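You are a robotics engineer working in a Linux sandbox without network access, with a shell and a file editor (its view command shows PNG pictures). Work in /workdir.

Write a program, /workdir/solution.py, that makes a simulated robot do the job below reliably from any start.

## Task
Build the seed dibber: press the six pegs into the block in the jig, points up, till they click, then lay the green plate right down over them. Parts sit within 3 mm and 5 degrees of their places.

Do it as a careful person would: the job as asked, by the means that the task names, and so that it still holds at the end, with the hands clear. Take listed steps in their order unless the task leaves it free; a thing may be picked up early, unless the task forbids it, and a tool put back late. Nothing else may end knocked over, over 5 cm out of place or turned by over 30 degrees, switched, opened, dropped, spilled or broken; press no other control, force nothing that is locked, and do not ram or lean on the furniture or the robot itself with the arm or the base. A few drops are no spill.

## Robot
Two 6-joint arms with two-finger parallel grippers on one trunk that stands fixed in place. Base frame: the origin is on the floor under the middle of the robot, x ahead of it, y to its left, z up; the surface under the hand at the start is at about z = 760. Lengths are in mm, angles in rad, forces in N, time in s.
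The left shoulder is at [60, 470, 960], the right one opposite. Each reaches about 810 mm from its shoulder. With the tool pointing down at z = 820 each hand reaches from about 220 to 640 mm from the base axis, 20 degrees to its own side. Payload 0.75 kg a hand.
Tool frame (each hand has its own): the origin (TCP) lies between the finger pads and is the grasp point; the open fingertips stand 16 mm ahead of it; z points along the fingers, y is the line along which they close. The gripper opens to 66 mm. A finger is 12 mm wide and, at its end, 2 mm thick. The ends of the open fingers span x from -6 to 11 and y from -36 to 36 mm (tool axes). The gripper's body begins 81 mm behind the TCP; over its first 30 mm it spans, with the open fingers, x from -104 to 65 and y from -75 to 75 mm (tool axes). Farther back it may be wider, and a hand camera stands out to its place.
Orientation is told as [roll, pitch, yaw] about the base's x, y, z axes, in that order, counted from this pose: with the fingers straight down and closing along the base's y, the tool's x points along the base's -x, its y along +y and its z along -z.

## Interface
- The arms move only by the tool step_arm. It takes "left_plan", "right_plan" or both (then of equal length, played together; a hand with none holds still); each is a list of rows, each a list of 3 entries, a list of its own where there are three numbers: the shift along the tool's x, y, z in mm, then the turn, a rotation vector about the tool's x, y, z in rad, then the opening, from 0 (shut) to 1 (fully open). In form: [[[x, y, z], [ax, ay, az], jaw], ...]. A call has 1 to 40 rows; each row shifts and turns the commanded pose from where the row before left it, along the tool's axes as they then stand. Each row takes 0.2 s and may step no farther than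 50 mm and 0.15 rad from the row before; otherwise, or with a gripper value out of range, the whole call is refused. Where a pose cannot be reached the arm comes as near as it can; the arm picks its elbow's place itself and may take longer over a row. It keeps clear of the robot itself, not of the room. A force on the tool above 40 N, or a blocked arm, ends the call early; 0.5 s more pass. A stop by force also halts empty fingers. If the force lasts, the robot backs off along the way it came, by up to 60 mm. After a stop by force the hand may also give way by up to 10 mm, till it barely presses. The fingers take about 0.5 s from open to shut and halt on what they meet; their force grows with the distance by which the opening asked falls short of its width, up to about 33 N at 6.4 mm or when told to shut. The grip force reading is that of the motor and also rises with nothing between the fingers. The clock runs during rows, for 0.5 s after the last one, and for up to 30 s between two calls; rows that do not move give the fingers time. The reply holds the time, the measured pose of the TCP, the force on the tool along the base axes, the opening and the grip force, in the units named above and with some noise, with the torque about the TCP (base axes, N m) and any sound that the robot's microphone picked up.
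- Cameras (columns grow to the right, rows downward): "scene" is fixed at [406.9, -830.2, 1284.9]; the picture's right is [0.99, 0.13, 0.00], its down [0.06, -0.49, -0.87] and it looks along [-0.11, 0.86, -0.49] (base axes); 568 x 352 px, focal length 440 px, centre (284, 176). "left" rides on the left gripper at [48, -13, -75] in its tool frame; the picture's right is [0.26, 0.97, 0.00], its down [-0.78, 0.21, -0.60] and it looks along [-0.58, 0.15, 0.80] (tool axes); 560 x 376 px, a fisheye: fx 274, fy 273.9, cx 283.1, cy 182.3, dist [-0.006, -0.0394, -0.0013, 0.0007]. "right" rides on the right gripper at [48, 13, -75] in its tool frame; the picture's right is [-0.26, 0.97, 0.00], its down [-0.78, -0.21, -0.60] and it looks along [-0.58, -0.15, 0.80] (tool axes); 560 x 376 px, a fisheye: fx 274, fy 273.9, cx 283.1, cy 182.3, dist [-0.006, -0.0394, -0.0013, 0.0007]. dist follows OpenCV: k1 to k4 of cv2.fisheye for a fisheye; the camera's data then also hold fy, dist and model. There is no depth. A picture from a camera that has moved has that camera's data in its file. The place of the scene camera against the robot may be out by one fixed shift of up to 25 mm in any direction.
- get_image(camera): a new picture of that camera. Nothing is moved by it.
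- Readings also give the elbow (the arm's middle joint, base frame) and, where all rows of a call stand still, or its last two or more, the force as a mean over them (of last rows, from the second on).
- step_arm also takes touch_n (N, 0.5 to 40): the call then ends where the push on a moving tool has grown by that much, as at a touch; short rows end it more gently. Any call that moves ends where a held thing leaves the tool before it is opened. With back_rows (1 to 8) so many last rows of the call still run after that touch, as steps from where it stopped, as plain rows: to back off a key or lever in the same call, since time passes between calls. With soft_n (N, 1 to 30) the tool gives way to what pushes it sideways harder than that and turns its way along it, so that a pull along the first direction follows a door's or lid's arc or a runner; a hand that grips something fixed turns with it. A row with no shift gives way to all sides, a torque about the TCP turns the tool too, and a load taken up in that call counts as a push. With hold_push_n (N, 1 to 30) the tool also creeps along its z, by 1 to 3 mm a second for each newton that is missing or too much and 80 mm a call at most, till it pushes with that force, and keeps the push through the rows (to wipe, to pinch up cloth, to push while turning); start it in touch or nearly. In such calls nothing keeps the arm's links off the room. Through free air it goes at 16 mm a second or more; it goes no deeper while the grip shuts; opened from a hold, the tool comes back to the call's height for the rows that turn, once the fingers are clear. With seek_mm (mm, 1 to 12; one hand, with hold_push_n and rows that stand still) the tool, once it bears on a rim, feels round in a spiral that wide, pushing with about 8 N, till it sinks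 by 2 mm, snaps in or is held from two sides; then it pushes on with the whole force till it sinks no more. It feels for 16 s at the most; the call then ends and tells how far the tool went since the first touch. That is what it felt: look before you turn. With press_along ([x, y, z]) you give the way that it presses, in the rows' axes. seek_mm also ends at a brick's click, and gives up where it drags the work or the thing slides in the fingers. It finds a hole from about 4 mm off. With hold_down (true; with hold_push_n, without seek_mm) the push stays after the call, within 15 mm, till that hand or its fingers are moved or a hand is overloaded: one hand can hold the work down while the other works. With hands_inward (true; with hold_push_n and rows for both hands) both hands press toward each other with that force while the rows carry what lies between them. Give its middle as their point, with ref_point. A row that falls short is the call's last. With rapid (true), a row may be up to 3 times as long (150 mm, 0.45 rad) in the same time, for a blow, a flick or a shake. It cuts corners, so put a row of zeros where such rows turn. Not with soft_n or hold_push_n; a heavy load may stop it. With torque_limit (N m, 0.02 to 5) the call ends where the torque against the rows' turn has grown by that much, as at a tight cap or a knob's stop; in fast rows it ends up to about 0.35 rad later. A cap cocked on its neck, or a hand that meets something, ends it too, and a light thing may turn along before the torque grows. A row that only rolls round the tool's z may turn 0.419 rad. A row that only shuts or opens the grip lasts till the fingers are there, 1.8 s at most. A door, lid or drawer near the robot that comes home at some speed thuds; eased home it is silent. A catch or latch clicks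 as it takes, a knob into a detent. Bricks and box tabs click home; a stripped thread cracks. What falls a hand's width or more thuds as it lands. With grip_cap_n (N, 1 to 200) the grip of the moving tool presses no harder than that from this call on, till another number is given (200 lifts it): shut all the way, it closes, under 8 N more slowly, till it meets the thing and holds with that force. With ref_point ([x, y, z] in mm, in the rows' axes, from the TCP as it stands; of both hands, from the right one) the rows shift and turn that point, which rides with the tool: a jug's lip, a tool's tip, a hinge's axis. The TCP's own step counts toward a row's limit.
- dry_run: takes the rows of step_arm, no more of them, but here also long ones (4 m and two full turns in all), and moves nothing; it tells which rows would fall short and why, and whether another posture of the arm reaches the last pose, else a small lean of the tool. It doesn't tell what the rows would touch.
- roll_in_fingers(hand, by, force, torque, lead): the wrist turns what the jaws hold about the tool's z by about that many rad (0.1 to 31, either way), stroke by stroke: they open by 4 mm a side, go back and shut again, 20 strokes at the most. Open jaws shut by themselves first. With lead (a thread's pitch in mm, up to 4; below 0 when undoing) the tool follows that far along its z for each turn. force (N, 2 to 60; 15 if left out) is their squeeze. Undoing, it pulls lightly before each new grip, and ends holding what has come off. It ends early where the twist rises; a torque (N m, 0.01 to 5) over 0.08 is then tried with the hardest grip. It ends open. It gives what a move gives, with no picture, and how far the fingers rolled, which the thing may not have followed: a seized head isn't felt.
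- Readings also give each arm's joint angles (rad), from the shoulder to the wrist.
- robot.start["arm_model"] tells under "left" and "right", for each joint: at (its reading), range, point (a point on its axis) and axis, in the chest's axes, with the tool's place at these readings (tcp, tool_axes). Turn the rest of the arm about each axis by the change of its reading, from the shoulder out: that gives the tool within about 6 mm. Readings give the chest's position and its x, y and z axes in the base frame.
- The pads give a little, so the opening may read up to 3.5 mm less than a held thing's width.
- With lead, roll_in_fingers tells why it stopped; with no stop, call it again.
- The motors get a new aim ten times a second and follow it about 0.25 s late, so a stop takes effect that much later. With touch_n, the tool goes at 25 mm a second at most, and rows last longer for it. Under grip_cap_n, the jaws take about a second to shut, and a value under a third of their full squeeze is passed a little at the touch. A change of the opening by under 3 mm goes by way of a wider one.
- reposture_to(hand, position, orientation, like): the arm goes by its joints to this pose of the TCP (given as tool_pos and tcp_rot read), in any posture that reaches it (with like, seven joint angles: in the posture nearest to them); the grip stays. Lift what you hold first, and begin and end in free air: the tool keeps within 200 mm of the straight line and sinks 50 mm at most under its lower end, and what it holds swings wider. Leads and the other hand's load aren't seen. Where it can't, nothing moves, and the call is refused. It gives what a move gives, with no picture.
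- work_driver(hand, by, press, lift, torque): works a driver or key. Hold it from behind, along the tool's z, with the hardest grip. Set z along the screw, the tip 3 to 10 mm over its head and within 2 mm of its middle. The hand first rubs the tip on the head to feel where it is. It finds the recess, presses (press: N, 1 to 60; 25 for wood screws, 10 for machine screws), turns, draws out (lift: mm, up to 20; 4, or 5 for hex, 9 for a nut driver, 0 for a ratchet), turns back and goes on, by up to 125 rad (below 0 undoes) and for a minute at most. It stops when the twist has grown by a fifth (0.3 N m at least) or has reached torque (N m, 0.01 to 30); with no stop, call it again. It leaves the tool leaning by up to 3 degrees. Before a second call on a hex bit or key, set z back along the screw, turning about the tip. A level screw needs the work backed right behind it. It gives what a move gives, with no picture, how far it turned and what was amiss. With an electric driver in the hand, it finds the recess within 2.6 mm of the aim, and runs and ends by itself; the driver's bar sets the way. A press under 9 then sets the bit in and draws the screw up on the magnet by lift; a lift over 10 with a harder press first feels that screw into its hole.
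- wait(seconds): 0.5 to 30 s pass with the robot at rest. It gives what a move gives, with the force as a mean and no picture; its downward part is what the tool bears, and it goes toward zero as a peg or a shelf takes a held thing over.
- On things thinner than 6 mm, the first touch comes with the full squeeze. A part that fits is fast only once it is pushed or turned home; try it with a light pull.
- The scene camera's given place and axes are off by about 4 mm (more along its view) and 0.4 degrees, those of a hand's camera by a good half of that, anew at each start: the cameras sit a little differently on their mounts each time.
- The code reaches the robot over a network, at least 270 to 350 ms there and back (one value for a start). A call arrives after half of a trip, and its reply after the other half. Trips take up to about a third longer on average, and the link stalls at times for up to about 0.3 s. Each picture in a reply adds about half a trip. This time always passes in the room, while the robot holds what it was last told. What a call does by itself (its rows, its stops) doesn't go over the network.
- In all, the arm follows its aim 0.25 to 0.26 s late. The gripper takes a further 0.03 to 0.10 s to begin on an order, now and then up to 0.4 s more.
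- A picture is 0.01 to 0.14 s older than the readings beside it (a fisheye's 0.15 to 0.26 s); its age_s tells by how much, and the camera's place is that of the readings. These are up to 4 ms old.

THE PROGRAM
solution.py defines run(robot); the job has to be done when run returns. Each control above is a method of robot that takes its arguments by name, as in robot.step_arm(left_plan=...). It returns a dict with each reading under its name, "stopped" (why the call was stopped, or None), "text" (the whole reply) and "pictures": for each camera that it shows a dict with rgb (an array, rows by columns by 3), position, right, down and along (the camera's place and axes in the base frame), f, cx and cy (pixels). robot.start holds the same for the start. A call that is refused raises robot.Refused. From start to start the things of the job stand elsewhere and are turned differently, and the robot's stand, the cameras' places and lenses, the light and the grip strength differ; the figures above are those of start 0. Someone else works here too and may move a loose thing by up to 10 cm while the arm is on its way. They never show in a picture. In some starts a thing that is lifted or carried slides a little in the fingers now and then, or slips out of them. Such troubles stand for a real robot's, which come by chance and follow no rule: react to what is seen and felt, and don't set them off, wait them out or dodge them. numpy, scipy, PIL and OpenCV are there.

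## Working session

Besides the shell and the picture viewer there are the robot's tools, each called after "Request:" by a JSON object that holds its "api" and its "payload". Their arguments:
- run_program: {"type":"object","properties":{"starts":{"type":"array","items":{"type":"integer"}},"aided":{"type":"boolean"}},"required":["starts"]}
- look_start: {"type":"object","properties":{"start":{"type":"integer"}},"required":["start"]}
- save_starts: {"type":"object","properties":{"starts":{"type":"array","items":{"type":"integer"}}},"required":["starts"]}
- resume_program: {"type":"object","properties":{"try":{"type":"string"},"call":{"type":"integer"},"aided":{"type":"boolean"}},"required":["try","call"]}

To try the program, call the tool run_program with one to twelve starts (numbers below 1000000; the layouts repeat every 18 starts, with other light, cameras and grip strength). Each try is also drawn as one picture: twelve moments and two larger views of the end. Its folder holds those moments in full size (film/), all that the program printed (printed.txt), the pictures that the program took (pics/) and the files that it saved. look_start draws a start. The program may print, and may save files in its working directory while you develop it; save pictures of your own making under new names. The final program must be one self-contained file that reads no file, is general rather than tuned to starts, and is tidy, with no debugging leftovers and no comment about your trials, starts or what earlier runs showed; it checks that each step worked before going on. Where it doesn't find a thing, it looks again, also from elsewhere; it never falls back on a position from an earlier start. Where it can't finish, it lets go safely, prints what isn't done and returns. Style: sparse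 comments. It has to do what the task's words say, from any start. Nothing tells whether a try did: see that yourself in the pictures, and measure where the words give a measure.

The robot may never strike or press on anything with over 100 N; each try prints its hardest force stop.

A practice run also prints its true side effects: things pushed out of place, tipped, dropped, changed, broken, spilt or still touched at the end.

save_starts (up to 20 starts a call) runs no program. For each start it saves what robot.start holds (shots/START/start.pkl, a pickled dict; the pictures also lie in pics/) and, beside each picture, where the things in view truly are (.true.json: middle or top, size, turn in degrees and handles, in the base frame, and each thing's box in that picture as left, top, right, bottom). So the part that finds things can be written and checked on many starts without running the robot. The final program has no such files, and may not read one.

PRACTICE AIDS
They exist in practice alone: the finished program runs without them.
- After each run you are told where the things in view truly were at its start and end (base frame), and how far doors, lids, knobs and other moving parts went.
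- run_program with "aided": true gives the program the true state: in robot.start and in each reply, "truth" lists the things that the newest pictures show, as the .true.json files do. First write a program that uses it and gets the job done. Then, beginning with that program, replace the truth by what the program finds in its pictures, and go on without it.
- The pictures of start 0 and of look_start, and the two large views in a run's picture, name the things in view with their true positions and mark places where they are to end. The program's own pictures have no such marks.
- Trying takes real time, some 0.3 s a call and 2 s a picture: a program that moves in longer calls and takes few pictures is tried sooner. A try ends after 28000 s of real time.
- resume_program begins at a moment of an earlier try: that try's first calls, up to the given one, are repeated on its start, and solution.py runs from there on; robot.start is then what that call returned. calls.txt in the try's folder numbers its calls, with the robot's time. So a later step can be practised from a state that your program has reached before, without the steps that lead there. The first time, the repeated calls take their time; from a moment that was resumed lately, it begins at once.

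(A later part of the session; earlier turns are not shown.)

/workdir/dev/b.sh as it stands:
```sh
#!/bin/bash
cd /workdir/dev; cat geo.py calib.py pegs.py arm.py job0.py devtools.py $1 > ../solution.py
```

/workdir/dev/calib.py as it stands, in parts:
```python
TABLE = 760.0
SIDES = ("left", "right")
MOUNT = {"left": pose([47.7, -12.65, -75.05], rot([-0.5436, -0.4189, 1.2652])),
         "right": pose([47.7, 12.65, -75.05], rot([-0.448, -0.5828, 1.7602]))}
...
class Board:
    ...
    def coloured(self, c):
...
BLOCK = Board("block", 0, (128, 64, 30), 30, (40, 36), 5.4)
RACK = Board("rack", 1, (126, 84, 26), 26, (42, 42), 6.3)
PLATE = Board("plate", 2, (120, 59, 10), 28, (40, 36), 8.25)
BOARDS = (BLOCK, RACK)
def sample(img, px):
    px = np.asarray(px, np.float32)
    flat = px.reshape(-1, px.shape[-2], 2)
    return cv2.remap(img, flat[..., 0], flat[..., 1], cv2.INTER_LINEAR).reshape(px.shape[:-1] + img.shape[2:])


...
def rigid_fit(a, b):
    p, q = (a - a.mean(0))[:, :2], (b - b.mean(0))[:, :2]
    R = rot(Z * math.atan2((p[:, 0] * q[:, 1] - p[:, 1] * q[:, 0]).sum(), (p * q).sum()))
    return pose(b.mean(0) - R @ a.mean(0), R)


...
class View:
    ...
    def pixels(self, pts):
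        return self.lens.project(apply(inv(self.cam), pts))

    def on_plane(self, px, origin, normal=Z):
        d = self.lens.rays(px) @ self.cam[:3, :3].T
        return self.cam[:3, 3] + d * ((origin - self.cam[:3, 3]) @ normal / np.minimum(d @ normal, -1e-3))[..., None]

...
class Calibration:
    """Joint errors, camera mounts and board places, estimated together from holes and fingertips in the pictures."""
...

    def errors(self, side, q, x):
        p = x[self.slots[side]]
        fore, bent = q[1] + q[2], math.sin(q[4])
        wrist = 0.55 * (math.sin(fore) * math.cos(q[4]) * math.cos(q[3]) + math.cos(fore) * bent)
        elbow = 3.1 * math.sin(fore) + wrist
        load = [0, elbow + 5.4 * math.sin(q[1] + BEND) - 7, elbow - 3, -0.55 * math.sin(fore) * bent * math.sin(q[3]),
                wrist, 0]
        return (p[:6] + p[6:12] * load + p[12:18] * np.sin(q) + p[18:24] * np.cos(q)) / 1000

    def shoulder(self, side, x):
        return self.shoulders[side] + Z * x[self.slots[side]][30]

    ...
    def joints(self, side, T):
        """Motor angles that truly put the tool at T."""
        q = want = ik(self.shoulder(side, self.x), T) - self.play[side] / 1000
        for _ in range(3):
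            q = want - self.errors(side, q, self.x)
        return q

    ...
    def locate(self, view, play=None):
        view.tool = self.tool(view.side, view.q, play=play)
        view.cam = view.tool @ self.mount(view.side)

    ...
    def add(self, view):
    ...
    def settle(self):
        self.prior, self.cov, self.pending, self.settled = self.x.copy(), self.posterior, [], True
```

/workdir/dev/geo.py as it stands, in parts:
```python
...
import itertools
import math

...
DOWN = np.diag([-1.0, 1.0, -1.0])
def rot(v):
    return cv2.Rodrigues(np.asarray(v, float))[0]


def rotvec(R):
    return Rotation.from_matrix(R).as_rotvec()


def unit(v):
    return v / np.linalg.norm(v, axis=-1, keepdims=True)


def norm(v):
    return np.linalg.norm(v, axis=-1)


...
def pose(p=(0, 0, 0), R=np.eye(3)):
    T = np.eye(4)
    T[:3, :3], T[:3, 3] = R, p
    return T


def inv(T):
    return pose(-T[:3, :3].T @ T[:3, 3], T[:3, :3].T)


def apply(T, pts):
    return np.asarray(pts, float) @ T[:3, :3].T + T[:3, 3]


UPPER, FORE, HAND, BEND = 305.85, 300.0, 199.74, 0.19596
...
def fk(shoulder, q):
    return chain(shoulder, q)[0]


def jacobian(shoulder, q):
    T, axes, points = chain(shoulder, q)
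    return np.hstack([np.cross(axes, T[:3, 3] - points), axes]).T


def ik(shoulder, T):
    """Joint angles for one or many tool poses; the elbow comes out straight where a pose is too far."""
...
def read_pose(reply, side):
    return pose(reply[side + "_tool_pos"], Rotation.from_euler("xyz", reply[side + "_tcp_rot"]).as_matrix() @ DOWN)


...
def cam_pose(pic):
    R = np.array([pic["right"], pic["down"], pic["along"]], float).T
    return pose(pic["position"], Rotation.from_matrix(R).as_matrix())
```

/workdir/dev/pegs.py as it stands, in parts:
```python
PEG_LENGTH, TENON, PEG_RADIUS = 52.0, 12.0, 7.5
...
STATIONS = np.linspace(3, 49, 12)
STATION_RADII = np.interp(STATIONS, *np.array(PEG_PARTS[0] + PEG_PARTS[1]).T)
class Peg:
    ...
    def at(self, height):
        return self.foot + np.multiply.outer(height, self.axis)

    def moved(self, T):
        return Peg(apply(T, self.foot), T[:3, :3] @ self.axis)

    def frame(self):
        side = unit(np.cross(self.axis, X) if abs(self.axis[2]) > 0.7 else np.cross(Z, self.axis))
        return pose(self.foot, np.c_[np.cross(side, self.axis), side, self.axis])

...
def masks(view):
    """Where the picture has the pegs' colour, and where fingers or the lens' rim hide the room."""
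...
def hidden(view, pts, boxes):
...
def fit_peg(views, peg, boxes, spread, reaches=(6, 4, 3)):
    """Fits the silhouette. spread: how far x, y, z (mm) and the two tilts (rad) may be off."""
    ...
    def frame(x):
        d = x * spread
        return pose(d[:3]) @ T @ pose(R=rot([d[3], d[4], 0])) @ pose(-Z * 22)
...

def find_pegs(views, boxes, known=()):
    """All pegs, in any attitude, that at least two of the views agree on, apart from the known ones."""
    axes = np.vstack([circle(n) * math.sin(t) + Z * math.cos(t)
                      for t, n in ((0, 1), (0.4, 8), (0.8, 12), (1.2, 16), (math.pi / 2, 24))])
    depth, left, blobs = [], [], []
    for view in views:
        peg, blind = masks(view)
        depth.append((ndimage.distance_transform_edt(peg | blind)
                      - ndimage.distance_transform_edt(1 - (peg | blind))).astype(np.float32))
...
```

View /workdir/pics/m1.png

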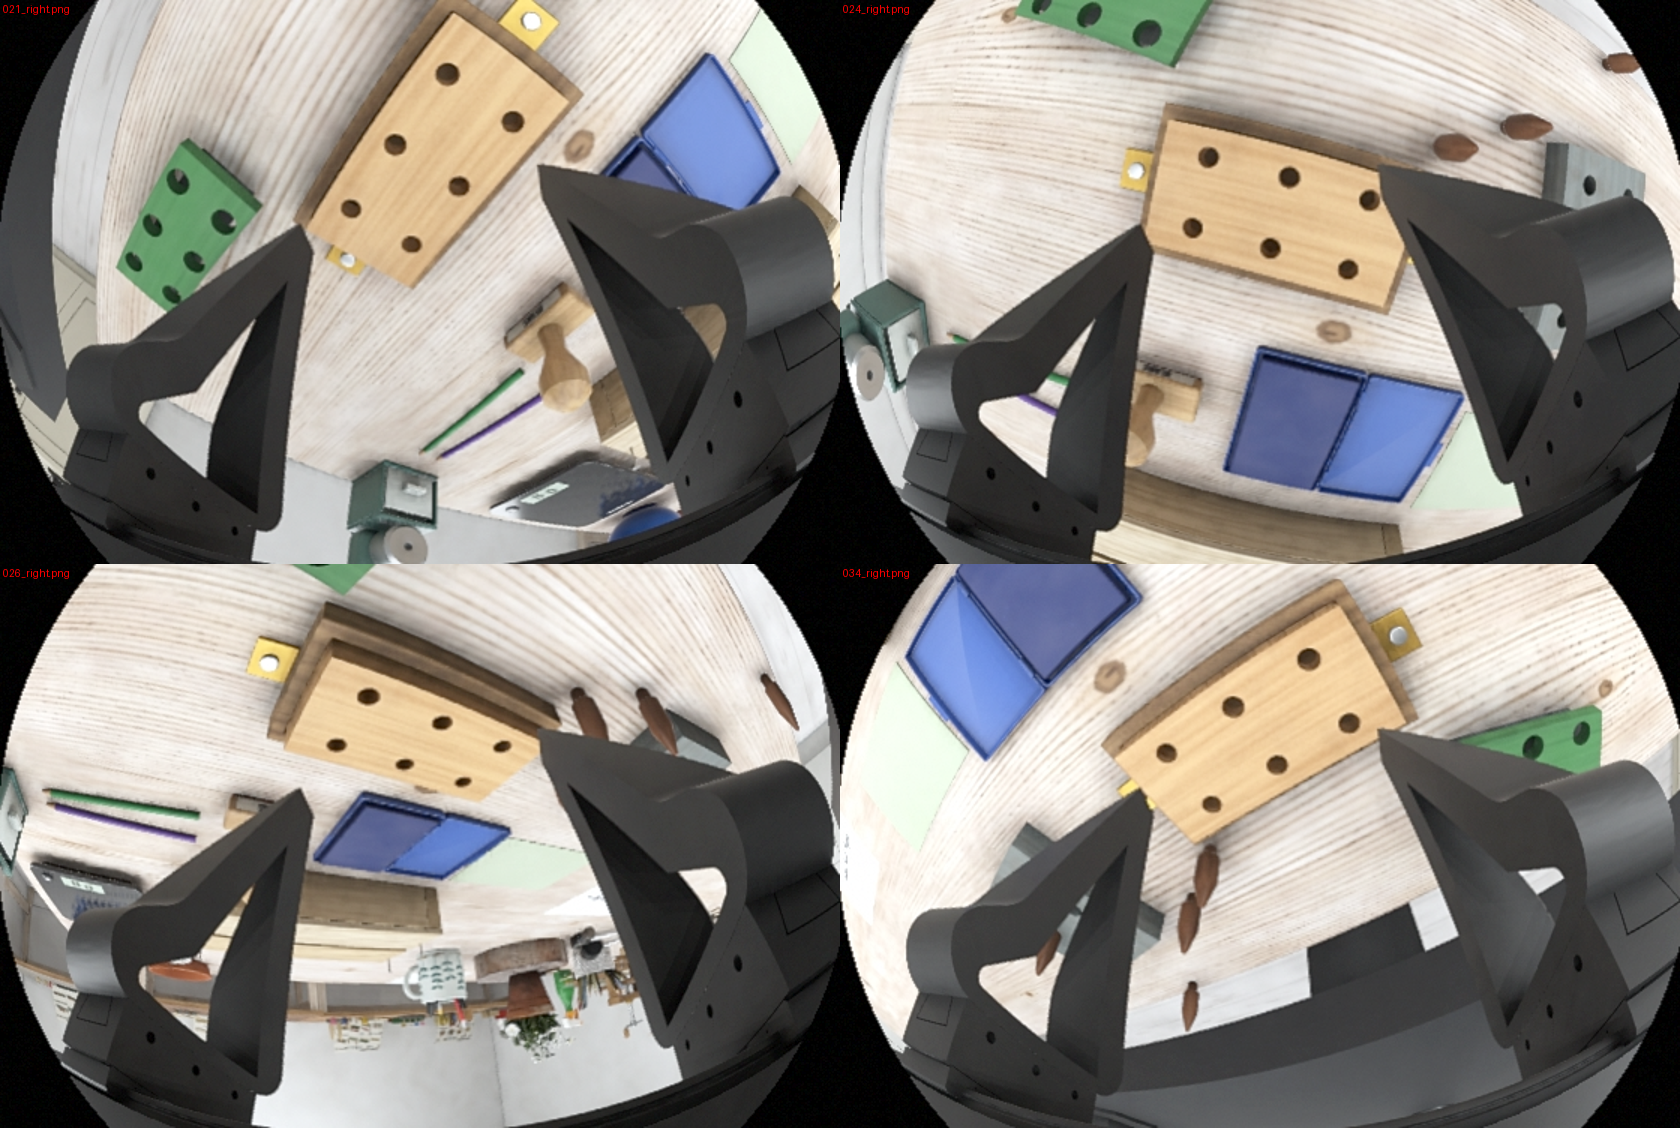

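```bash
cd /workdir/dev; python3 - <<'EOF'
s=open('calib.py').read()
a=s.index("    def errors(self"); b=s.index("    def shoulder(self")
s=s[:a]+'''    def errors(self, side, q, x):
        p = x[self.slots[side]]
        _, upper, bend, roll, pitch, _ = q.T
        sin_fore, cos_fore, sin_pitch = np.sin(upper + bend), np.cos(upper + bend), np.sin(pitch)
        wrist = 0.55 * (sin_fore * np.cos(pitch) * np.cos(roll) + cos_fore * sin_pitch)
        elbow = 3.1 * sin_fore + wrist
        load = np.array([0 * wrist, elbow + 5.4 * np.sin(upper + BEND) - 7, elbow - 3,
                         -0.55 * sin_fore * sin_pitch * np.sin(roll), wrist, 0 * wrist]).T
        return (p[:6] + p[6:12] * load + p[12:18] * np.sin(q) + p[18:24] * np.cos(q)) / 1000

'''+s[b:]
open('calib.py','w').write(s)

s=open('pegs.py').read()
s=s.replace('''def find_pegs(''','''def refit_peg(view, peg, boxes):
    """The resting peg as this view shows it, or None if it isn't there."""
    turn = 0.15 if peg.tilt > 20 else 1e-4
    fitted = fit_peg([view], peg, boxes, (3, 3, 0.01, turn, 1e-4), (9, 5, 3))
    return fitted if fitted.support >= 12 and fitted.share > 0.3 else None


def held_peg(view, mount, expected):
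    """The peg between the fingers, in the tool's frame."""
    close = copy.copy(view)
    clear = np.zeros(view.img.shape[:2], np.uint8)
    close.cam, close.cache = mount, {"masks": (clear + 1, clear)}
    kept = fit_peg([close], expected, [], (0.6, 0.6, 0.15, 0.003, 0.005))
    down = -view.tool[2, :3]
    slid = max((fit_peg([close], Peg(expected.foot + down * d, expected.axis), [], (2, 0.6, 3, 0.003, 0.08), (14, 7, 3))
                for d in (0, 5, -4)), key=lambda p: p.support)
    return slid if slid.support > 1.15 * kept.support + 3 else kept


def absent(view, peg, boxes):
    pts = peg.at(STATIONS[3:9])
    open_ = ~hidden(view, pts, boxes) & (norm(pts - view.cam[:3, 3]) < 280)
    return open_.all() and not sample(cv2.dilate(masks(view)[0], np.ones((7, 7))), view.pixels(pts)).any()


def find_pegs(''')
open('pegs.py','w').write(s)
EOF
cat > plate.py <<'EOF'


def shifted(T, x):
    return T @ pose(x[:3], rot(x[3:] / 50))


def fit_plate_holes(view, T, holes, px):
    def misfit(x):
        return np.r_[x / 40, (view.pixels(apply(shifted(T, x), holes)) - px).ravel()]
    result = least_squares(misfit, np.zeros(6))
    return shifted(T, result.x), abs(result.fun[6:]).max()


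def refit_plate(view, T):
    """The plate's pose from the rims of its holes, or None if they aren't near where T has them."""
    spots, expected = view.spots(PLATE), view.pixels(apply(T, PLATE.holes))
    if len(spots) < 3:
        return None
    centres = view.on_plane(spots[norm(expected[:, None] - spots).argmin(1)], T[:3, 3], T[:3, 2])
    use = norm(centres - apply(T, PLATE.holes)) < 12
    if use.sum() < 3:
        return None
    T, misfit = fit_plate_holes(view, T, PLATE.holes[use], view.pixels(centres[use]))
    rims = [view.hole(PLATE, c, T[:3, :3]) for c in apply(T, PLATE.holes)]
    sharp = [i for i, c in enumerate(rims) if c is not None]
    if len(sharp) >= 4:
        T, misfit = fit_plate_holes(view, T, PLATE.holes[sharp], view.pixels([rims[i] for i in sharp]))
    return T if misfit < 2 and len(sharp) >= 3 else None


def find_plate(view):
    spots = view.spots(PLATE)
    flat = view.on_plane(spots, Z * PLATE.top)
    group = np.nonzero((norm(flat[:, None] - flat) < 75).sum(1) >= 3)[0][:6]
    if len(group) < 5:
        return None
    orders = [list(o) for o in itertools.permutations(range(6), len(group))]
    fits = [rigid_fit(PLATE.holes[o], flat[group]) for o in orders]
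    best = np.argmin([norm(apply(T, PLATE.holes[o]) - flat[group]).sum() for T, o in zip(fits, orders)])
    T, misfit = fit_plate_holes(view, fits[best], PLATE.holes[orders[best]], spots[group])
    return refit_plate(view, T) if misfit < 3 else None


def fit_plate_outline(views, T):
    """The pose of the plate on the pegs from its outline, and the number of edge points that agree."""
    spread = np.array([1, 1, 10, 5, 5, 1])
    for reach in (16, 5):
        marks, steps = [], np.arange(-reach, reach + 0.1, 0.5)
        for view in views:
            green = cv2.GaussianBlur(PLATE.coloured(view.smooth).astype(np.float32), (0, 0), 1)
            eye = apply(inv(T), view.cam[:3, 3])
            for out in (X, Y, -X, -Y):
                along, middle = np.cross(Z, out), out * PLATE.size / 2
                middle = middle - Z * PLATE.size * ((eye - middle) @ out > 0)
                pts = middle + np.linspace(-0.42, 0.42, 14)[:, None] * along * PLATE.size
                px, ahead, outside = (view.pixels(apply(T, pts + d)) for d in (0, along, out))
                normals = unit(ahead - px)[:, ::-1] * [1, -1]
                normals *= np.sign((normals * (outside - px)).sum(1))[:, None]
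                profiles = sample(green, px[:, None] + normals[:, None] * steps[:, None])
                edge = px + normals * steps[len(steps) - 1 - (profiles[:, ::-1] > 0.5).argmax(1), None]
                beyond = edge + 3 * normals
                good = (profiles.max(1) > 0.9) & (profiles[:, -1] < 0.1) & (sample(sum(masks(view)), beyond) == 0)
                marks.append((view, pts[good], edge[good], normals[good]))

        def misfit(x):
            gaps = [((v.pixels(apply(shifted(T, x * spread), p)) - e) * n).sum(1) for v, p, e, n in marks]
            return np.concatenate([x] + gaps)
        result = least_squares(misfit, np.zeros(6), loss="soft_l1")
        T = shifted(T, result.x * spread)
    return T, int((abs(result.fun[6:]) < 2).sum())
EOF
cat > arm.py <<'EOF'


OPEN, AJAR = 66.0, 28.0


class Setback(Exception):
    pass


def attitude(azimuth, lean=0.0):
    """Tool axes with the camera facing along azimuth and the fingers leaning that way."""
    return rot(Z * azimuth) @ rot(-Y * lean) @ DOWN


def raised(T, height):
    return pose(Z * height) @ T


def hand_parts(opening):
    """Both ends of each part as (z, x from, x to, y from, y to) in tool axes; the hand is mirrored in y."""
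    h = opening / 2
    body = [(-50, -75, -26, 33, h, h + 30), (-72, -110, -28, 30, 0, 80), (-62, -104, 32, 71, 0, 38),
            (-80, -131, -110, -54, 0, 28), (-110, -240, -45, 45, 0, 40)]
    finger = [(16, -1.5, 8.3, h, h + 2.5), (-50, -26, 33, h, h + 27)]
    return np.array([finger] + [[(b[0], *b[2:]), b[1:]] for b in body], float)


@functools.cache
def hand_points(opening):
    slices = np.vstack([np.linspace(a, b, int((a[0] - b[0]) / 10) + 2) for a, b in hand_parts(opening)])
    return np.array([(x, sign * y, z) for z, x0, x1, *ys in slices for x in (x0, (x0 + x1) / 2, x1) for y in ys
                     for sign in (-1, 1)])


def hand_distance(pts, opening):
    x, y, z, squares = pts[..., 0], abs(pts[..., 1]), pts[..., 2], []
    for a, b in hand_parts(opening):
        u = np.clip((z - a[0]) / (b[0] - a[0]), 0, 1)
        level, x0, x1, y0, y1 = (m + (n - m) * u for m, n in zip(a, b))
        squares.append((z - level) ** 2 + (x - np.clip(x, x0, x1)) ** 2 + (y - np.clip(y, y0, y1)) ** 2)
    return np.sqrt(np.min(squares, 0))


class Arm:
    FRICTION = np.array([2.3, 20, 5, 2.5, 3, 3]) / 1000
    STIFFNESS = np.array([100, 265, 227, 20, 50, 10]) * 1000

    def __init__(self, robot, side, cal):
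        self.robot, self.side, self.cal, self.shoulder = robot, side, cal, cal.shoulders[side]
        self.reply, self.clicks, self.held, self.load = robot.start, 0, None, np.zeros((0, 3))
        T = cam_pose(robot.start["pictures"][side]) @ inv(MOUNT[side])
        self.bias = self.reply[side + "_tool_pos"] - T[:3, 3]
        self.q, self.jaw = ik(self.shoulder, T), OPEN
        self.command, self.way = self.q.copy(), np.zeros(6)
        self.lag = np.c_[np.zeros(6), self.FRICTION]
        self.lag_cov = np.array([np.diag([f + 0.002, 0.3 * f]) ** 2 for f in self.FRICTION])

    @property
    def tool(self):
        return self.cal.tool(self.side, self.q)

    @property
    def opening(self):
        return self.reply[self.side + "_grip_width"]

    @property
    def body(self):
        return np.vstack([hand_points(max(self.jaw, AJAR)), self.load])

    def view(self, pic=None):
        pic = pic or self.robot.get_image(camera=self.side)["pictures"][self.side]
        self.q = ik(self.shoulder, cam_pose(pic) @ inv(MOUNT[self.side]))
        view = View(self.side, pic, self.q, OPEN if self.opening > OPEN - 1 else self.opening)
        self.cal.locate(view)
        return view

    def play(self, commands, still=1, **options):
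        """Sends motor commands as rows; False if the robot broke off."""
        poses = [fk(self.shoulder, q) for q in [self.command] + list(commands)]
        rows = []
        for a, b in zip(poses, poses[1:]):
            step = inv(a) @ b
            turn = rotvec(step[:3, :3])
            n = int(max(norm(step[:3, 3]) / 49, norm(turn) / 0.148)) + 1
            rows += [(rot(-turn * i / n) @ step[:3, 3] / n, turn / n) for i in range(n)]
        rows += [(np.zeros(3), np.zeros(3))] * still
        rows = [[shift.tolist(), turn.tolist(), self.jaw / OPEN] for shift, turn in rows]
        self.command = commands[-1] if len(commands) else self.command
        for i in range(0, len(rows), 40):
            self.reply = self.robot.step_arm(**{self.side + "_plan": rows[i:i + 40]}, **options)
            self.q = ik(self.shoulder, pose(-self.bias) @ read_pose(self.reply, self.side))
            self.clicks += bool(re.search(r"heard:.*(snap|click)", self.reply["text"]))
            if self.reply["stopped"] or "out of reach" in self.reply["text"]:
                self.command, self.way = self.q.copy(), np.zeros(6)
                self.lag_cov[:, 0, 0] += self.FRICTION ** 2
                return False
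        return True

    def follow(self, path):
        """Takes the motors along a path, leading each by what its friction holds back."""
        commands, turned_at, start = [], self.q.copy(), self.q
        for before, q in zip([self.q] + path, path):
            way = np.where(abs(q - before) > 1e-4, np.sign(q - before), self.way)
            turned_at, self.way = np.where(way != self.way, before, turned_at), way
            commands.append(q + self.lag[:, 0] + way * self.lag[:, 1])
        if not self.play(commands):
            raise Setback("the %s arm was stopped: %s" % (self.side, self.reply["stopped"] or "out of reach"))
        for j in range(6):
            self.lag_cov[j, 0, 0] += 1e-5 * norm(self.q - start)
            if (self.q[j] - turned_at[j]) * self.way[j] > 0.006:
                h = np.array([1, self.way[j]])
                gain = self.lag_cov[j] @ h / (h @ self.lag_cov[j] @ h + 0.0015 ** 2)
                self.lag[j] += gain * (self.command[j] - self.q[j] - h @ self.lag[j])
                self.lag_cov[j] -= np.outer(gain, h @ self.lag_cov[j])

    def line(self, start, goal, step):
        turn = rotvec(start[:3, :3].T @ goal[:3, :3])
        n = int(max(norm(goal[:3, 3] - start[:3, 3]) / step, norm(turn) / 0.1)) + 1
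        return list(self.cal.joints(self.side, np.array([
            pose(start[:3, 3] * (1 - u) + goal[:3, 3] * u, start[:3, :3] @ rot(turn * u))
            for u in np.arange(1, n + 1) / n])))

    def move(self, goal, step=12):
        self.follow(self.line(self.tool, goal, step))

    def approach(self, goal, tolerance, tries=3):
        """Comes slowly down to goal, and anew with a better aim while it ends too far to one side."""
        aim = goal
        for _ in range(tries):
            over = raised(aim, 11)
            self.follow(self.line(self.tool, over, 9) + self.line(over, aim, 2))
            miss = self.tool[:3, 3] - goal[:3, 3]
            LOG("approach", miss)
            if norm(miss * [1, 1, 0.4]) < tolerance:
                break
            aim = pose(-0.7 * miss) @ aim

    def push(self, T, force, rows=3):
        """Aims at T and bears straight down with that force, by the give of each joint."""
        q = self.cal.joints(self.side, T)
        torque = -force * jacobian(self.shoulder, q)[2]
        self.way = np.sign(torque) * (abs(torque) > 250 * force)
        goal = q + self.lag[:, 0] + self.way * self.lag[:, 1] + torque / self.STIFFNESS
        done = self.play(list(np.linspace(self.command, goal, rows + 1)[1:]), 2)
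        LOG("push", force, self.tool[:3, 3] - T[:3, 3], (self.q - q) * 1000, torque / 100, self.reply[self.side + "_mean force"], self.clicks, self.opening)
        return done

    def relax(self):
        self.way = np.zeros(6)
        self.play(list(np.linspace(self.command, self.q + self.lag[:, 0], 3)[1:]), 0)

    def grip(self, opening):
        self.jaw = opening
        self.play([], 2)
        if opening:
            self.held, self.load = None, np.zeros((0, 3))

    def strain(self, T):
        """A cost for holding the tool at T that is infinite beyond the joints' ranges."""
        _, upper, bend, roll, pitch, twist = np.moveaxis(self.cal.joints(self.side, T), -1, 0)
        room = np.array([3 * (1.18 - upper), bend - BEND - 0.3, 2 - abs(roll), pitch - 0.35, 2 * (2.14 - pitch),
                         2 * (2.9 - abs(twist))])
        cost = 2 * (np.maximum(1 - room / 0.3, 0) ** 2).sum(0) + 0.7 * roll ** 2 + 0.08 * twist ** 2
        return np.where(room.min(0) > 0, cost, np.inf)

    def bearing(self, point):
        return math.atan2(*(point - self.shoulder)[1::-1])

    def within_reach(self, T, strain=np.inf):
        inward = -rot(Z * self.bearing(T[:3, 3]))[:, 0]
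        options = np.array([pose(inward * d) @ T for d in range(0, 400, 4)])
        costs = self.strain(options)
        if not np.isfinite(costs).any():
            raise Setback("a pose is out of reach")
        return options[(costs < costs.min() + strain).argmax()]

    def swing(self, goal):
        """Goes by the joints, without dipping below the lower end of the way."""
        self.cal.play[self.side] = np.zeros(6)
        end, body = self.cal.joints(self.side, goal), self.body
        floor = min(apply(T, body)[:, 2].min() for T in (self.tool, goal))
        n = int(max(norm(goal[:3, 3] - self.tool[:3, 3]) / 32, abs(end - self.q).max() / 0.135)) + 2
        path = []
        for u in np.r_[np.arange(1, n) / (n - 0.7), 1]:
            q = self.q + (end - self.q) * u
            T = self.cal.tool(self.side, q)
            T = raised(T, max(0, floor - apply(T, body)[:, 2].min()))
            path.append(self.cal.joints(self.side, T) if np.isfinite(self.strain(T)) else q)
        self.follow(path)
EOF
sed -i 's/^import math$/import math\nimport re/' geo.py
cat > bench.py <<'EOF'


SAFE_HEIGHT = TABLE + 84
JIG = np.array([146.0, 82, 18])


def box_distance(pts, T, size):
    p = apply(inv(T), pts)
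    return norm(np.maximum(np.concatenate([abs(p[..., :2]) - size[:2] / 2, p[..., 2:]], -1), 0))


class Bench:
    """What is known of the things on the table, and the ways to look at them."""

    def __init__(self, robot):
        start = robot.start
        chest = np.round(start["chest position"])
        self.cal = Calibration({s: chest + start["arm_model"][s]["point"][1] for s in SIDES})
        self.left, self.right = self.arms = [Arm(robot, side, self.cal) for side in SIDES]
        self.robot, self.parked = robot, set()
        self.pegs, self.lost, self.plate = [], [], None
        self.filled, self.clicked = set(), set()

    @property
    def boxes(self):
        boxes = [(self.cal.place(b), b.size) for b in BOARDS] + [(raised(self.cal.place(BLOCK), -12), JIG)]
        return boxes + ([] if self.plate is None else [(self.plate, PLATE.size)])

    def middle(self, board):
        return self.cal.place(board)[:3, 3]

    def seat(self, board, i):
        return Peg(apply(self.cal.place(board), board.holes[i] - Z * TENON))

    def above(self, arm, T):
        return raised(T, max(0, SAFE_HEIGHT - apply(T, arm.body)[:, 2].min()))

    def rise(self, arm):
        goal = self.above(arm, arm.tool)
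        height = goal[2, 3] - arm.tool[2, 3]
        if height > 4:
            clear = raised(arm.tool, min(height, 16))
            arm.follow(arm.line(arm.tool, clear, 5.5) + arm.line(clear, arm.within_reach(goal), 15))

    def park(self, arm):
        if arm not in self.parked:
            self.rise(arm)
            arm.swing(pose(arm.shoulder + [270, 40 * np.sign(arm.shoulder[1]), 30], attitude(0)))
            self.parked.add(arm)

    def travel(self, arm, goal):
        self.park(self.left if arm is self.right else self.right)
        self.parked.discard(arm)
        self.rise(arm)
        arm.swing(arm.within_reach(self.above(arm, goal)))

    def snap(self, arm):
        view = arm.view()
        self.cal.add(view)
        return view

    def look(self, arm, target, turn, lean, distance):
        R, eye = attitude(arm.bearing(target) + turn, lean), MOUNT[arm.side][:3, 3]
        sight = unit(np.array([-0.36, -eye[1] / 120, 0.93]))
        self.rise(arm)
        arm.jaw = OPEN
        self.travel(arm, arm.within_reach(self.above(arm, pose(target - R @ (eye + distance * sight), R)), 0.5))
        return self.snap(arm)

    def scan(self, near):
        """Views of the table, beginning with the parts next to that point."""
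        spots = np.array([(x, y, TABLE) for x in (320, 470) for y in range(-480, 400, 160)])
        spots = [np.r_[near[:2], TABLE]] + sorted(spots, key=lambda spot: norm(spot - near))
        for spot, (turn, lean) in itertools.product(spots, ((0.9, 0), (-0.7, 0.1))):
            yield self.look(self.left if spot[1] > 0 else self.right, spot, turn, lean, 240)

    def survey(self):
        for arm in (self.right, self.left):
            self.cal.add(arm.view(self.robot.start["pictures"][arm.side]))
        for board, arm in ((BLOCK, self.right), (RACK, self.left)):
            views = self.scan(arm.tool[:3, 3] + 70 * X)
            if board not in self.cal.known and not any(board in self.cal.known for _ in views):
                raise Setback("the %s was not found" % board.name)
        for board, *how in ((RACK, 1.9, -0.2, 230), (RACK, 0.8, 0, 220), (RACK, 0, 0.45, 230), (BLOCK, 0, 0.3, 260),
                            (RACK, -0.8, -0.1, 220), (RACK, -1.9, 0.1, 220)):
            self.look(self.left, self.middle(board), *how)
        for board, *how in ((BLOCK, -1.5, 0, 190), (BLOCK, -0.3, -0.35, 190), (BLOCK, 0, 0.45, 200),
                            (RACK, 0, 0.3, 240), (RACK, 0.9, 0.1, 240), (BLOCK, 2.0, 0, 190)):
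            self.look(self.right, self.middle(board), *how)
        views = self.cal.pending
        self.cal.settle()
        self.note_pegs(views)
        plates = [T for T in map(find_plate, views) if T is not None]
        self.plate = plates[-1] if plates else None

    def at_rest(self, peg):
        """The seen peg put exactly on what bears it."""
        if 20 < peg.tilt < 83:
            return peg
        upright, middle = peg.tilt <= 20, peg.at(22)
        axis = Z if upright else unit(peg.axis * [1, 1, 0])
        levels = [TABLE] + [T[2, 3] for T, size in self.boxes if box_distance(middle * [1, 1, 0], T, size) == 0]
        if upright and len(levels) > 1:
            levels.append(RACK.top - TENON)
        heights = np.array(levels) + (22 if upright else PEG_RADIUS)
        height = heights[abs(heights - middle[2]).argmin()]
        return Peg(np.r_[middle[:2], height] - 22 * axis, axis) if abs(height - middle[2]) < 4 else peg

    @property
    def missing(self):
        return 6 - len(self.pegs) - len(self.filled)

    def note_pegs(self, views):
        known = self.pegs + [self.seat(BLOCK, i).moved(pose(Z * h)) for i in self.filled for h in (0, 5)]
        for peg in sorted(find_pegs(views, self.boxes, known), key=lambda p: -p.support)[:self.missing]:
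            LOG("found", peg.foot, peg.axis * 10, peg.support, peg.share)
            gaps = [norm(peg.foot - self.seat(BLOCK, i).at(2)) for i in range(6)]
            if min(gaps) < 6:
                self.filled.add(int(np.argmin(gaps)))
            else:
                self.pegs.append(self.at_rest(peg))

    def lose(self, peg):
        self.pegs.remove(peg)
        self.lost.append(peg.foot)

    def search_pegs(self, limit=None):
        views = []
        near, self.lost = self.lost[-1] if self.lost else self.middle(RACK), []
        for view in itertools.islice(self.scan(near), limit):
            views.append(view)
            if len(views) % 2 == 0:
                self.pegs = [p for p in self.pegs if not all(absent(v, p, self.boxes) for v in views[-2:])]
                self.note_pegs(views[-6:])
                if not self.missing:
                    return

    def search_plate(self):
        near = self.middle(BLOCK) - 200 * Y if self.plate is None else self.plate[:3, 3]
        for view in self.scan(near):
            T = find_plate(view)
            if T is not None:
                self.plate = T
                return
        raise Setback("the plate was not found")
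EOF
cat > plan.py <<'EOF'


GRIP_POINT, GRIP_HEIGHT = np.array([3.4, 0, 12.5]), 22.0
LEANS = np.radians(np.r_[-90:-50:10, -50:51:5, 60:91:10])
GRIPS = np.array([[pose(Z * GRIP_HEIGHT, attitude(math.radians(spin), lean)) @ pose(-GRIP_POINT)
                   for spin in range(0, 360, 15)] for lean in LEANS])
DETOUR, HOPELESS = 7.0, 200.0


def crowding(gap):
    return (np.maximum(9 - gap, 0) / 4) ** 2 + 8 * np.maximum(2 - gap, 0)


class Station:
    """A place of a peg, with the cost of holding it there for each arm, lean and spin."""

    def __init__(self, bench, peg, neighbours):
        tools = peg.frame() @ GRIPS
        lifted = raised(tools, SAFE_HEIGHT - peg.foot[2])
        self.base = np.array([np.maximum(arm.strain(tools), arm.strain(lifted)) for arm in bench.arms])
        self.base[:, tools[..., 2, 2] > -0.5] = np.inf
        usable = np.isfinite(self.base).any(0)
        R, p = tools[usable][:, :3, :3], tools[usable][:, None, :3, 3]
        hand = hand_points(AJAR) @ R.swapaxes(1, 2) + p
        gaps, low = hand[..., 2] - TABLE, hand[..., 2] < BLOCK.top + 5
        gaps[low] = np.min([gaps[low] + 2] + [box_distance(hand[low], T, size) for T, size in bench.boxes], 0)
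        gap = gaps.min(1)
        # The far side of the table holds other things, which aren't mapped.
        astray = ((hand[..., 0] > bench.middle(BLOCK)[0] + 100) & (hand[..., 2] < SAFE_HEIGHT)).any(1)
        self.base[:, usable] += (np.where(gap < 2, np.inf, np.maximum(5 - gap, 0)) + 12 * astray
                                 + 5 * np.arccos(np.minimum(-R[:, 2, 2], 1)) ** 2)
        self.base += bench.variety * np.random.random(self.base.shape)
        self.hindrance = {}
        for other in neighbours:
            if other is not peg and norm(other.foot - peg.foot) < 200:
                cost = crowding((hand_distance((other.at(STATIONS) - p) @ R, AJAR) - STATION_RADII).min(1))
                if cost.any():
                    self.hindrance[other] = np.zeros(usable.shape)
                    self.hindrance[other][usable] = cost
        self.memo = {}

    def costs(self, present):
        return self.base + sum(cost for other, cost in self.hindrance.items() if other in present)

    def by_lean(self, present):
        key = present.intersection(self.hindrance)
        if key not in self.memo:
            self.memo[key] = self.costs(key).min(2)
        return self.memo[key]

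    def grip(self, present, arm, lean):
        return GRIPS[lean, self.costs(present)[arm, lean].argmin()]


class Planner:
    """Chooses which peg goes where next, so that all the rest can still be reached."""

    def __init__(self, bench):
        self.bench = bench
        self.seats = [bench.seat(BLOCK, i) for i in range(6)]
        self.free = [seat for i, seat in enumerate(self.seats) if i not in bench.filled]
        self.present = frozenset(bench.pegs + [self.seats[i] for i in bench.filled])
        self.station = functools.cache(lambda peg: Station(bench, peg, bench.pegs + self.seats))
        self.best = functools.cache(self.search)

    def search(self, present):
        options = []
        for peg, seat in itertools.product(self.bench.pegs, self.free):
            if peg in present and seat not in present:
                rest = present - {peg}
                take, put = self.station(peg).by_lean(rest), self.station(seat).by_lean(rest)
                cost = min((take + put).min(), take.min() + DETOUR + put.min(), HOPELESS)
                options.append((cost + 0.98 * self.best(rest | {seat})[0], peg, seat))
        return min(options, key=lambda o: o[0], default=(0, None, None))

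    def spare_places(self, present, lying):
        """Free holes of the rack and free spots of the table, as (peg, hole or None)."""
        bench = self.bench
        others = np.array([Z * 1e4] + [p.at(h) for p in present for h in (5, 25, 45)]) * [1, 1, 0] + Z * TABLE
        holes = [(bench.seat(RACK, i), (RACK, i)) for i in range(6)]
        places = [(seat, hole) for seat, hole in holes if norm((others - seat.foot)[:, :2]).min() > 25]
        spots = np.array([(x, y, TABLE) for x in range(290, 480, 20) for y in range(-260, 261, 20)], float)
        room = np.min([norm(spots[:, None] - others).min(1) - 10] + [box_distance(spots, *b) for b in bench.boxes], 0)
        far = np.max([norm(spots - arm.shoulder) for arm in bench.arms], 0)
        for spot in spots[np.argsort(np.maximum(far, 580) + 8 * np.maximum(38 - room, 0) - 0.2 * room)[:4]]:
            places.append((Peg(spot), None))
            axis = unit((bench.right.shoulder - spot) * [1, 1, 0])
            if lying:
                places.append((Peg(spot + Z * PEG_RADIUS - 26 * axis, axis), None))
        return places

    def detour(self, take, present, lying):
        """The best place to put a peg down for a new grip, given what each grip costs where it is."""
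        onward = np.min([self.station(seat).by_lean(present) for seat in self.free], 0)
        options = []
        for place, hole in self.spare_places(present, lying):
            there = self.station(place).by_lean(present)
            cost = (take + there).min() + min((there + onward).min(), 25 + place.tilt / 9) + (hole is None)
            options.append((cost, place, hole))
        return min(options, key=lambda o: o[0])

    def choose(self, take, place, present):
        both = take + self.station(place).by_lean(present)
        if not np.isfinite(both).any():
            raise Setback("a peg is out of reach")
        return np.unravel_index(both.argmin(), both.shape)

    def next_move(self):
        """The arm, the peg, its grip, and the place, its hole and the grip there."""
        _, peg, place = self.best(self.present)
        rest, hole = self.present - {peg}, (BLOCK, self.seats.index(place))
        take, put = self.station(peg).by_lean(rest), self.station(place).by_lean(rest)
        direct = (take + put).min()
        if direct > take.min() + DETOUR + put.min():
            cost, *spare = self.detour(take, rest, peg.tilt > 20)
            if cost + DETOUR / 2 < direct:
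                place, hole = spare
        arm, lean = self.choose(take, place, rest)
        LOG("plan", round(self.best(self.present)[0], 1), SIDES[arm], peg.foot, round(peg.tilt), "->", place.foot, hole and (hole[0].name, hole[1]), "lean", np.degrees(LEANS[lean]).round(), "direct", direct.round(1), take[arm, lean].round(1), self.station(place).by_lean(rest)[arm, lean].round(1))
        return (self.bench.arms[arm], peg, self.station(peg).grip(rest, arm, lean),
                (place, hole, self.station(place).grip(rest, arm, lean)))

    def place_for_held(self, arm):
        take = np.full((2, len(LEANS)), np.inf)
        take[self.bench.arms.index(arm), (GRIPS[:, 0, 2, :3] @ arm.held.axis).argmax()] = 0
        _, place, hole = self.detour(take, self.present, True)
        return place, hole, self.station(place).grip(self.present, *self.choose(take, place, self.present))
EOF
cat > off.py <<'EOF'
import pickle,time,json,glob,sys,os
from PIL import Image
LOG=print
for _f in ('geo.py','calib.py','pegs.py','plate.py','arm.py','bench.py','plan.py'): exec(compile(open('/workdir/dev/'+_f).read(),_f,'exec'))
np.set_printoptions(precision=1,suppress=True,linewidth=180)
SH={'left':np.array([60,470,960.]),'right':np.array([60,-470,960.])}
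def mk(h,pic,w=66): return View(h,pic,ik(SH[h],cam_pose(pic)@inv(MOUNT[h])),w)
def pics(run):
    d=sorted(glob.glob(f'/workdir/runs/{run}*'))[-1] if not os.path.isdir(f'/workdir/runs/{run}') else f'/workdir/runs/{run}'; out=[]
    for f in sorted(glob.glob(d+'/pics/*.png')):
        h=f.split('_')[-1][:-4]
        if h=='scene': continue
        p=json.load(open(f[:-4]+'.json')); p['rgb']=np.array(Image.open(f).convert('RGB')); out.append((os.path.basename(f)[:-4],h,p))
    out[0],out[1]=out[1],out[0]
    return out
EOF
cat ../lay.py; python3 -c "
import json;d=json.load(open('/workdir/shots/5/pics/000_left.true.json'));print([t for t in (d if isinstance(d,list) else d['things']) if 'peg' in str(t)[:40]][:7])"
```

```text
import json,pickle,sys
for s in range(18):
    T={}
    for c in ['scene','left','right']:
        for t in json.load(open(f'shots/{s}/pics/000_{c}.true.json'))['things']:
            T[(t['name'],tuple(t['centre']))]=t
    d=pickle.load(open(f'shots/{s}/start.pkl','rb'))
    print('---',s,d['left_tool_pos'],d['right_tool_pos'],d['pictures']['scene']['position'],d['pictures']['scene']['f'],d['pictures']['scene']['rgb'].shape,d['pictures']['left']['rgb'].shape,d['pictures']['left']['f'],d['chest position'])
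    oth=[]
    for k,t in sorted(T.items()):
        if t['name'] in('depth plate','peg rack','dibber block','plate rest'): print('  ',t['name'],t['centre'],t['size'],t['yaw'],t['tilt'])
        elif t['name']!='dibber peg': oth.append((t['name'],t['centre']))
    print('   pegs',[(t['centre'],t['tilt']) for k,t in sorted(T.items()) if t['name']=='dibber peg'],{tuple(t['size']) for k,t in T.items() if t['name']=='dibber peg'})
    print('   ',oth)
[{'name': 'dibber peg', 'centre': [302.0, 105.0, 786.0], 'size': [15.0, 15.0, 52.0], 'yaw': 157.0, 'tilt': 0, 'foot_top_z': [760.0, 812.0], 'box': [293, -1, 308, 12]}, {'name': 'dibber peg', 'centre': [380.0, 61.0, 800.0], 'size': [15.0, 15.0, 52.0], 'yaw': -90.0, 'tilt': 0, 'foot_top_z': [774.0, 826.0], 'box': [242, 54, 256, 71]}, {'name': 'dibber peg', 'centre': [420.0, 116.0, 786.0], 'size': [15.0, 15.0, 52.0], 'yaw': 165.0, 'tilt': 0, 'foot_top_z': [760.0, 812.0], 'box': [282, 87, 294, 106]}, {'name': 'dibber peg', 'centre': [349.0, -36.0, 786.0], 'size': [15.0, 15.0, 52.0], 'yaw': 41.0, 'tilt': 0, 'foot_top_z': [760.0, 812.0], 'box': [165, 20, 186, 36]}, {'name': 'dibber peg', 'centre': [390.0, -37.0, 767.0], 'size': [15.0, 15.0, 52.0], 'yaw': 0.0, 'tilt': 90, 'foot_top_z': [757.0, 778.0], 'box': [157, 46, 198, 65]}, {'name': 'dibber peg', 'centre': [501.0, 34.0, 786.0], 'size': [15.0, 15.0, 52.0], 'yaw': -180.0, 'tilt': 0, 'foot_top_z': [760.0, 812.0], 'box': [213, 127, 227, 150]}, {'name': 'peg rack', 'centre': [380.0, 40.0, 773.0], 'size': [84.0, 126.0, 26.0], 'yaw': -90.0, 'tilt': 0, 'foot_top_z': [760.0, 786.0], 'box': [193, -1, 277, 110]}]
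```

```bash
cd /workdir/dev; cat > t8.py <<'EOF'
exec(open('off.py').read())
def truth(s):
    T={}
    for c in ['scene','left','right']:
        for t in json.load(open(f'../shots/{s}/pics/000_{c}.true.json'))['things']: T[(t['name'],tuple(t['centre']))]=t
    return list(T.values())
class Rb: pass
def bench(s,dirn=0):
    r=Rb(); r.start=pickle.load(open(f'../shots/{s}/start.pkl','rb')); B=Bench(r); B.variety=0
    for t in truth(s):
        c,y=np.array(t['centre']),np.radians(t['yaw'])
        if t['name']=='dibber block': B.cal.x[0:3]=c[0],c[1],y*50
        if t['name']=='peg rack': B.cal.x[3:6]=c[0],c[1],(y+np.pi/2)*50
        if t['name']=='depth plate': B.plate=pose(c+5*Z,rot(Z*y))
        if t['name']=='dibber peg':
            a=Z if t['tilt']<5 else rot(Z*dirn)@X
            B.pegs.append(B.at_rest(Peg(c-26*a,a)))
    return B
if __name__=='__main__':
  out=[]
  LOG=lambda *a: out.append(a)
  for s,dirn in [(s,0) for s in range(18)]+[(s,d) for s in (1,5,6,14) for d in (1.57,3.14,4.7) if s!=5 or d==3.14]:
    B=bench(s,dirn); t=time.time(); out.clear()
    try:
      while B.pegs and len(out)<12:
        arm,peg,g,(place,hole,g2)=Planner(B).next_move(); B.pegs.remove(peg)
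        if hole and hole[0] is BLOCK: B.filled.add(hole[1])
        else: B.pegs.append(place)
    except Setback as e: print(e)
    print(s,dirn,round(time.time()-t,1),' | '.join('%s%s>%s %d (%.0f,%.0f)'%(o[2][0].upper(),'_' if o[4] else '',o[7][0][0]+str(o[7][1]) if o[7] else 'T',o[9],o[12],o[13]) for o in out))
EOF
OMP_NUM_THREADS=1 python3 t8.py
```

```text
Traceback (most recent call last):
  File "/workdir/dev/t8.py", line 23, in <module>
    B=bench(s,dirn); t=time.time(); out.clear()
  File "/workdir/dev/t8.py", line 11, in bench
    c,y=np.array(t['centre']),np.radians(t['yaw'])
                                         ~^^^^^^^
KeyError: 'yaw'
```

```bash
cd /workdir/dev; sed -i "s/t\['yaw'\]/t.get('yaw',0)/" t8.py; OMP_NUM_THREADS=1 python3 t8.py
```

```text
0 0 0.5 R>b5 15 (1,0) | R>b4 0 (0,0) | L>b3 25 (1,2) | L>b1 20 (1,1) | L>b2 20 (1,1) | L>b0 15 (0,0)
1 0 1.8 R>b3 0 (0,0) | R>b5 0 (0,0) | R>b2 10 (0,0) | L>b1 20 (1,1) | L>b0 15 (1,1) | L_>T 90 (0,0) | R_>T -90 (0,0) | R_>T -90 (0,0) | R_>T -90 (0,0) | R_>T -90 (0,0) | R_>T -90 (0,0) | R_>T -90 (0,0)
a peg is out of reach
2 0 0.6 R>b3 15 (0,0) | R>b5 0 (0,0) | R>b4 0 (0,0) | L>b0 25 (1,2) | R>b1 30 (1,2)
3 0 0.6 R>b3 5 (0,0) | R>b5 10 (0,0) | R>b4 15 (1,0) | L>b1 20 (1,1) | L>b2 25 (1,1) | L>b0 15 (1,1)
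4 0 0.6 R>b3 0 (0,0) | R>b2 0 (0,0) | R>b5 15 (0,0) | R>b4 0 (0,0) | R>b1 30 (2,2) | R>b0 25 (2,2)
5 0 1.7 R>b4 0 (0,0) | R>b1 15 (0,0) | R>b3 15 (0,0) | R>b2 30 (2,2) | L>b0 25 (1,2) | R_>T -90 (0,0) | R_>T -90 (0,0) | R_>T -90 (0,0) | R_>T -90 (0,0) | R_>T -90 (0,0) | R_>T -90 (0,0) | R_>T -90 (0,0)
a peg is out of reach
6 0 0.5 R>b2 0 (0,0) | R>b5 15 (0,0) | R>b4 5 (0,0) | R>b1 20 (1,1) | L>b0 25 (1,2)
7 0 0.6 R>b4 0 (0,0) | R>b3 10 (0,0) | L>b1 20 (1,1) | R>b5 25 (1,2) | L>b2 25 (1,1) | L>b0 15 (1,1)
8 0 0.6 R>b3 0 (0,0) | R>b5 15 (0,0) | R>b4 10 (0,0) | L>b1 20 (1,1) | L>b0 15 (0,1) | R>b2 20 (3,1)
9 0 0.6 R>b5 10 (0,0) | L>b3 20 (1,1) | L>b1 10 (0,0) | L>b2 15 (0,0) | R>b4 20 (2,1) | L>b0 5 (0,0)
10 0 0.6 R>b3 20 (1,1) | R>b5 5 (0,0) | R>b4 10 (0,0) | L>b1 20 (1,1) | L>b2 25 (2,1) | L>b0 15 (1,1)
11 0 0.6 R>b3 0 (0,0) | R>b5 0 (0,0) | R>b2 10 (0,0) | R>b4 10 (0,0) | L>b1 20 (1,1) | L>b0 15 (0,1)
12 0 0.6 R>b3 0 (0,0) | R>b5 15 (1,0) | R>b4 10 (0,0) | L>b1 20 (1,1) | L>b0 15 (0,1) | R>b2 25 (1,2)
13 0 0.6 R>b3 0 (0,0) | R>b2 0 (0,0) | R>b5 10 (0,0) | R>b4 10 (0,0) | R>b1 25 (1,2) | R>b0 -25 (4,1)
a peg is out of reach
14 0 0.8 R>b1 0 (0,0) | R>b3 0 (0,0) | R>b2 10 (0,0) | L>b0 25 (3,2)
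15 0 0.6 R>b4 10 (0,0) | R>b3 25 (1,1) | R>b5 25 (1,2) | L>b1 30 (2,2) | L>b0 25 (1,1) | R>b2 25 (2,2)
16 0 0.6 R>b3 20 (1,1) | R>b2 15 (0,0) | R>b5 20 (1,1) | R>b4 15 (0,0) | L>b1 20 (1,1) | L>b0 15 (0,1)
17 0 0.6 R>b4 15 (0,0) | R>b3 20 (1,1) | R>b5 10 (0,0) | L>b1 20 (1,1) | L>b2 25 (2,1) | L>b0 15 (0,1)
1 1.57 0.8 R>b3 0 (0,0) | R>b5 0 (0,0) | R>b2 10 (0,0) | L>b1 20 (1,1) | L>b0 15 (1,1) | L_>r1 50 (6,6) | R>b4 5 (0,0)
1 3.14 0.8 R>b3 0 (0,0) | R>b5 0 (0,0) | R>b2 10 (0,0) | L>b1 20 (1,1) | L>b0 15 (1,1) | L_>r1 -50 (5,5) | R>b4 5 (0,0)
1 4.7 1.9 R>b3 0 (0,0) | R>b5 0 (0,0) | R>b2 10 (0,0) | L>b1 20 (1,1) | L>b0 15 (1,1) | L_>T 90 (0,0) | R_>T -90 (0,0) | R_>T -90 (0,0) | R_>T -90 (0,0) | R_>T -90 (0,0) | R_>T -90 (0,0) | R_>T -90 (0,0)
5 3.14 0.8 R>b4 0 (0,0) | R>b1 15 (0,0) | R>b3 15 (0,0) | R>b2 30 (2,2) | L>b0 25 (1,2) | L_>r0 60 (3,8) | R>b5 0 (0,0)
6 1.57 0.8 R>b2 0 (0,0) | R>b5 15 (0,0) | R>b4 5 (0,0) | R>b1 20 (1,1) | L>b0 25 (1,2) | L_>r0 -50 (16,5) | R>b3 5 (0,0)
6 3.14 0.8 R>b2 0 (0,0) | R>b5 15 (0,0) | R>b4 5 (0,0) | R>b1 20 (1,1) | L>b0 25 (1,2) | R_>T 50 (4,5) | R>b3 0 (0,0)
6 4.7 1.9 R>b2 0 (0,0) | R>b5 15 (0,0) | R>b4 5 (0,0) | R>b1 20 (1,1) | L>b0 25 (1,2) | R_>T -80 (1,0) | R_>T -90 (0,0) | R_>T -90 (0,0) | R_>T -90 (0,0) | R_>T -90 (0,0) | R_>T -90 (0,0) | R_>T -90 (0,0)
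a peg is out of reach
14 1.57 0.9 R>b1 0 (0,0) | R>b3 0 (0,0) | R>b2 10 (0,0) | L>b0 25 (3,2) | L_>r1 -50 (5,5) | R>b4 0 (0,0)
a peg is out of reach
14 3.14 0.9 R>b1 0 (0,0) | R>b3 0 (0,0) | R>b2 10 (0,0) | L>b0 25 (3,2) | L_>r1 50 (5,6) | R>b4 0 (0,0)
a peg is out of reach
14 4.7 0.9 R>b1 0 (0,0) | R>b3 0 (0,0) | R>b2 10 (0,0) | L>b0 25 (3,2) | R_>b4 60 (5,8)
```

```bash
cd /workdir/dev; cat > t9.py <<'EOF'
__name__='x'; exec(open('t8.py').read())
print(np.degrees(LEANS))
for s,d in ((2,0),(6,0),(14,0)):
    B=bench(s,d); P=Planner(B)
    for p in B.pegs:
        c=P.station(p).by_lean(frozenset())
        if c.min()>2 or p.tilt>20: print(s,p.foot,p.tilt,'\n',c)
EOF
OMP_NUM_THREADS=1 python3 t9.py
```

```text
[-90. -80. -70. -60. -50. -45. -40. -35. -30. -25. -20. -15. -10.  -5.   0.   5.  10.  15.  20.  25.  30.  35.  40.  45.  50.  60.  70.  80.  90.]
2 [424.  -2. 760.] 0.0 
 [[inf inf inf inf inf inf inf inf inf inf inf inf inf inf inf inf inf inf inf inf inf inf inf inf inf inf inf inf inf]
 [inf inf inf inf inf inf inf inf inf inf inf inf inf inf inf inf inf inf inf inf inf inf inf inf inf inf inf inf inf]]
6 [430.   -7.  767.5] 90.0 
 [[inf inf inf inf inf inf inf inf inf inf inf inf inf inf inf inf inf inf inf inf inf inf inf inf inf inf inf inf inf]
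 [inf inf inf inf inf inf inf inf inf inf inf inf inf inf inf inf inf inf inf inf inf inf inf inf inf inf inf inf inf]]
14 [294.   4. 760.] 0.0 
 [[inf inf inf inf inf inf inf inf inf inf inf inf inf inf inf inf inf inf inf inf inf inf inf inf inf inf inf inf inf]
 [inf inf inf inf inf inf inf inf inf inf inf inf inf inf inf inf inf inf inf inf inf inf inf inf inf inf inf inf inf]]
14 [359.  105.  767.5] 90.0 
 [[ 0.4  0.6  1.6  inf  inf  inf  inf  inf  inf  inf  inf  inf  inf  inf  inf  inf  inf  inf  inf  inf  inf  inf  inf  inf  inf  inf 13.2  0.2  0.1]
 [ inf  inf  inf  inf  inf  inf  inf  inf  inf  inf  inf  inf  inf  inf  inf  inf  inf  inf  inf  inf  inf  inf  inf  inf  inf  inf  inf  inf  inf]]
```

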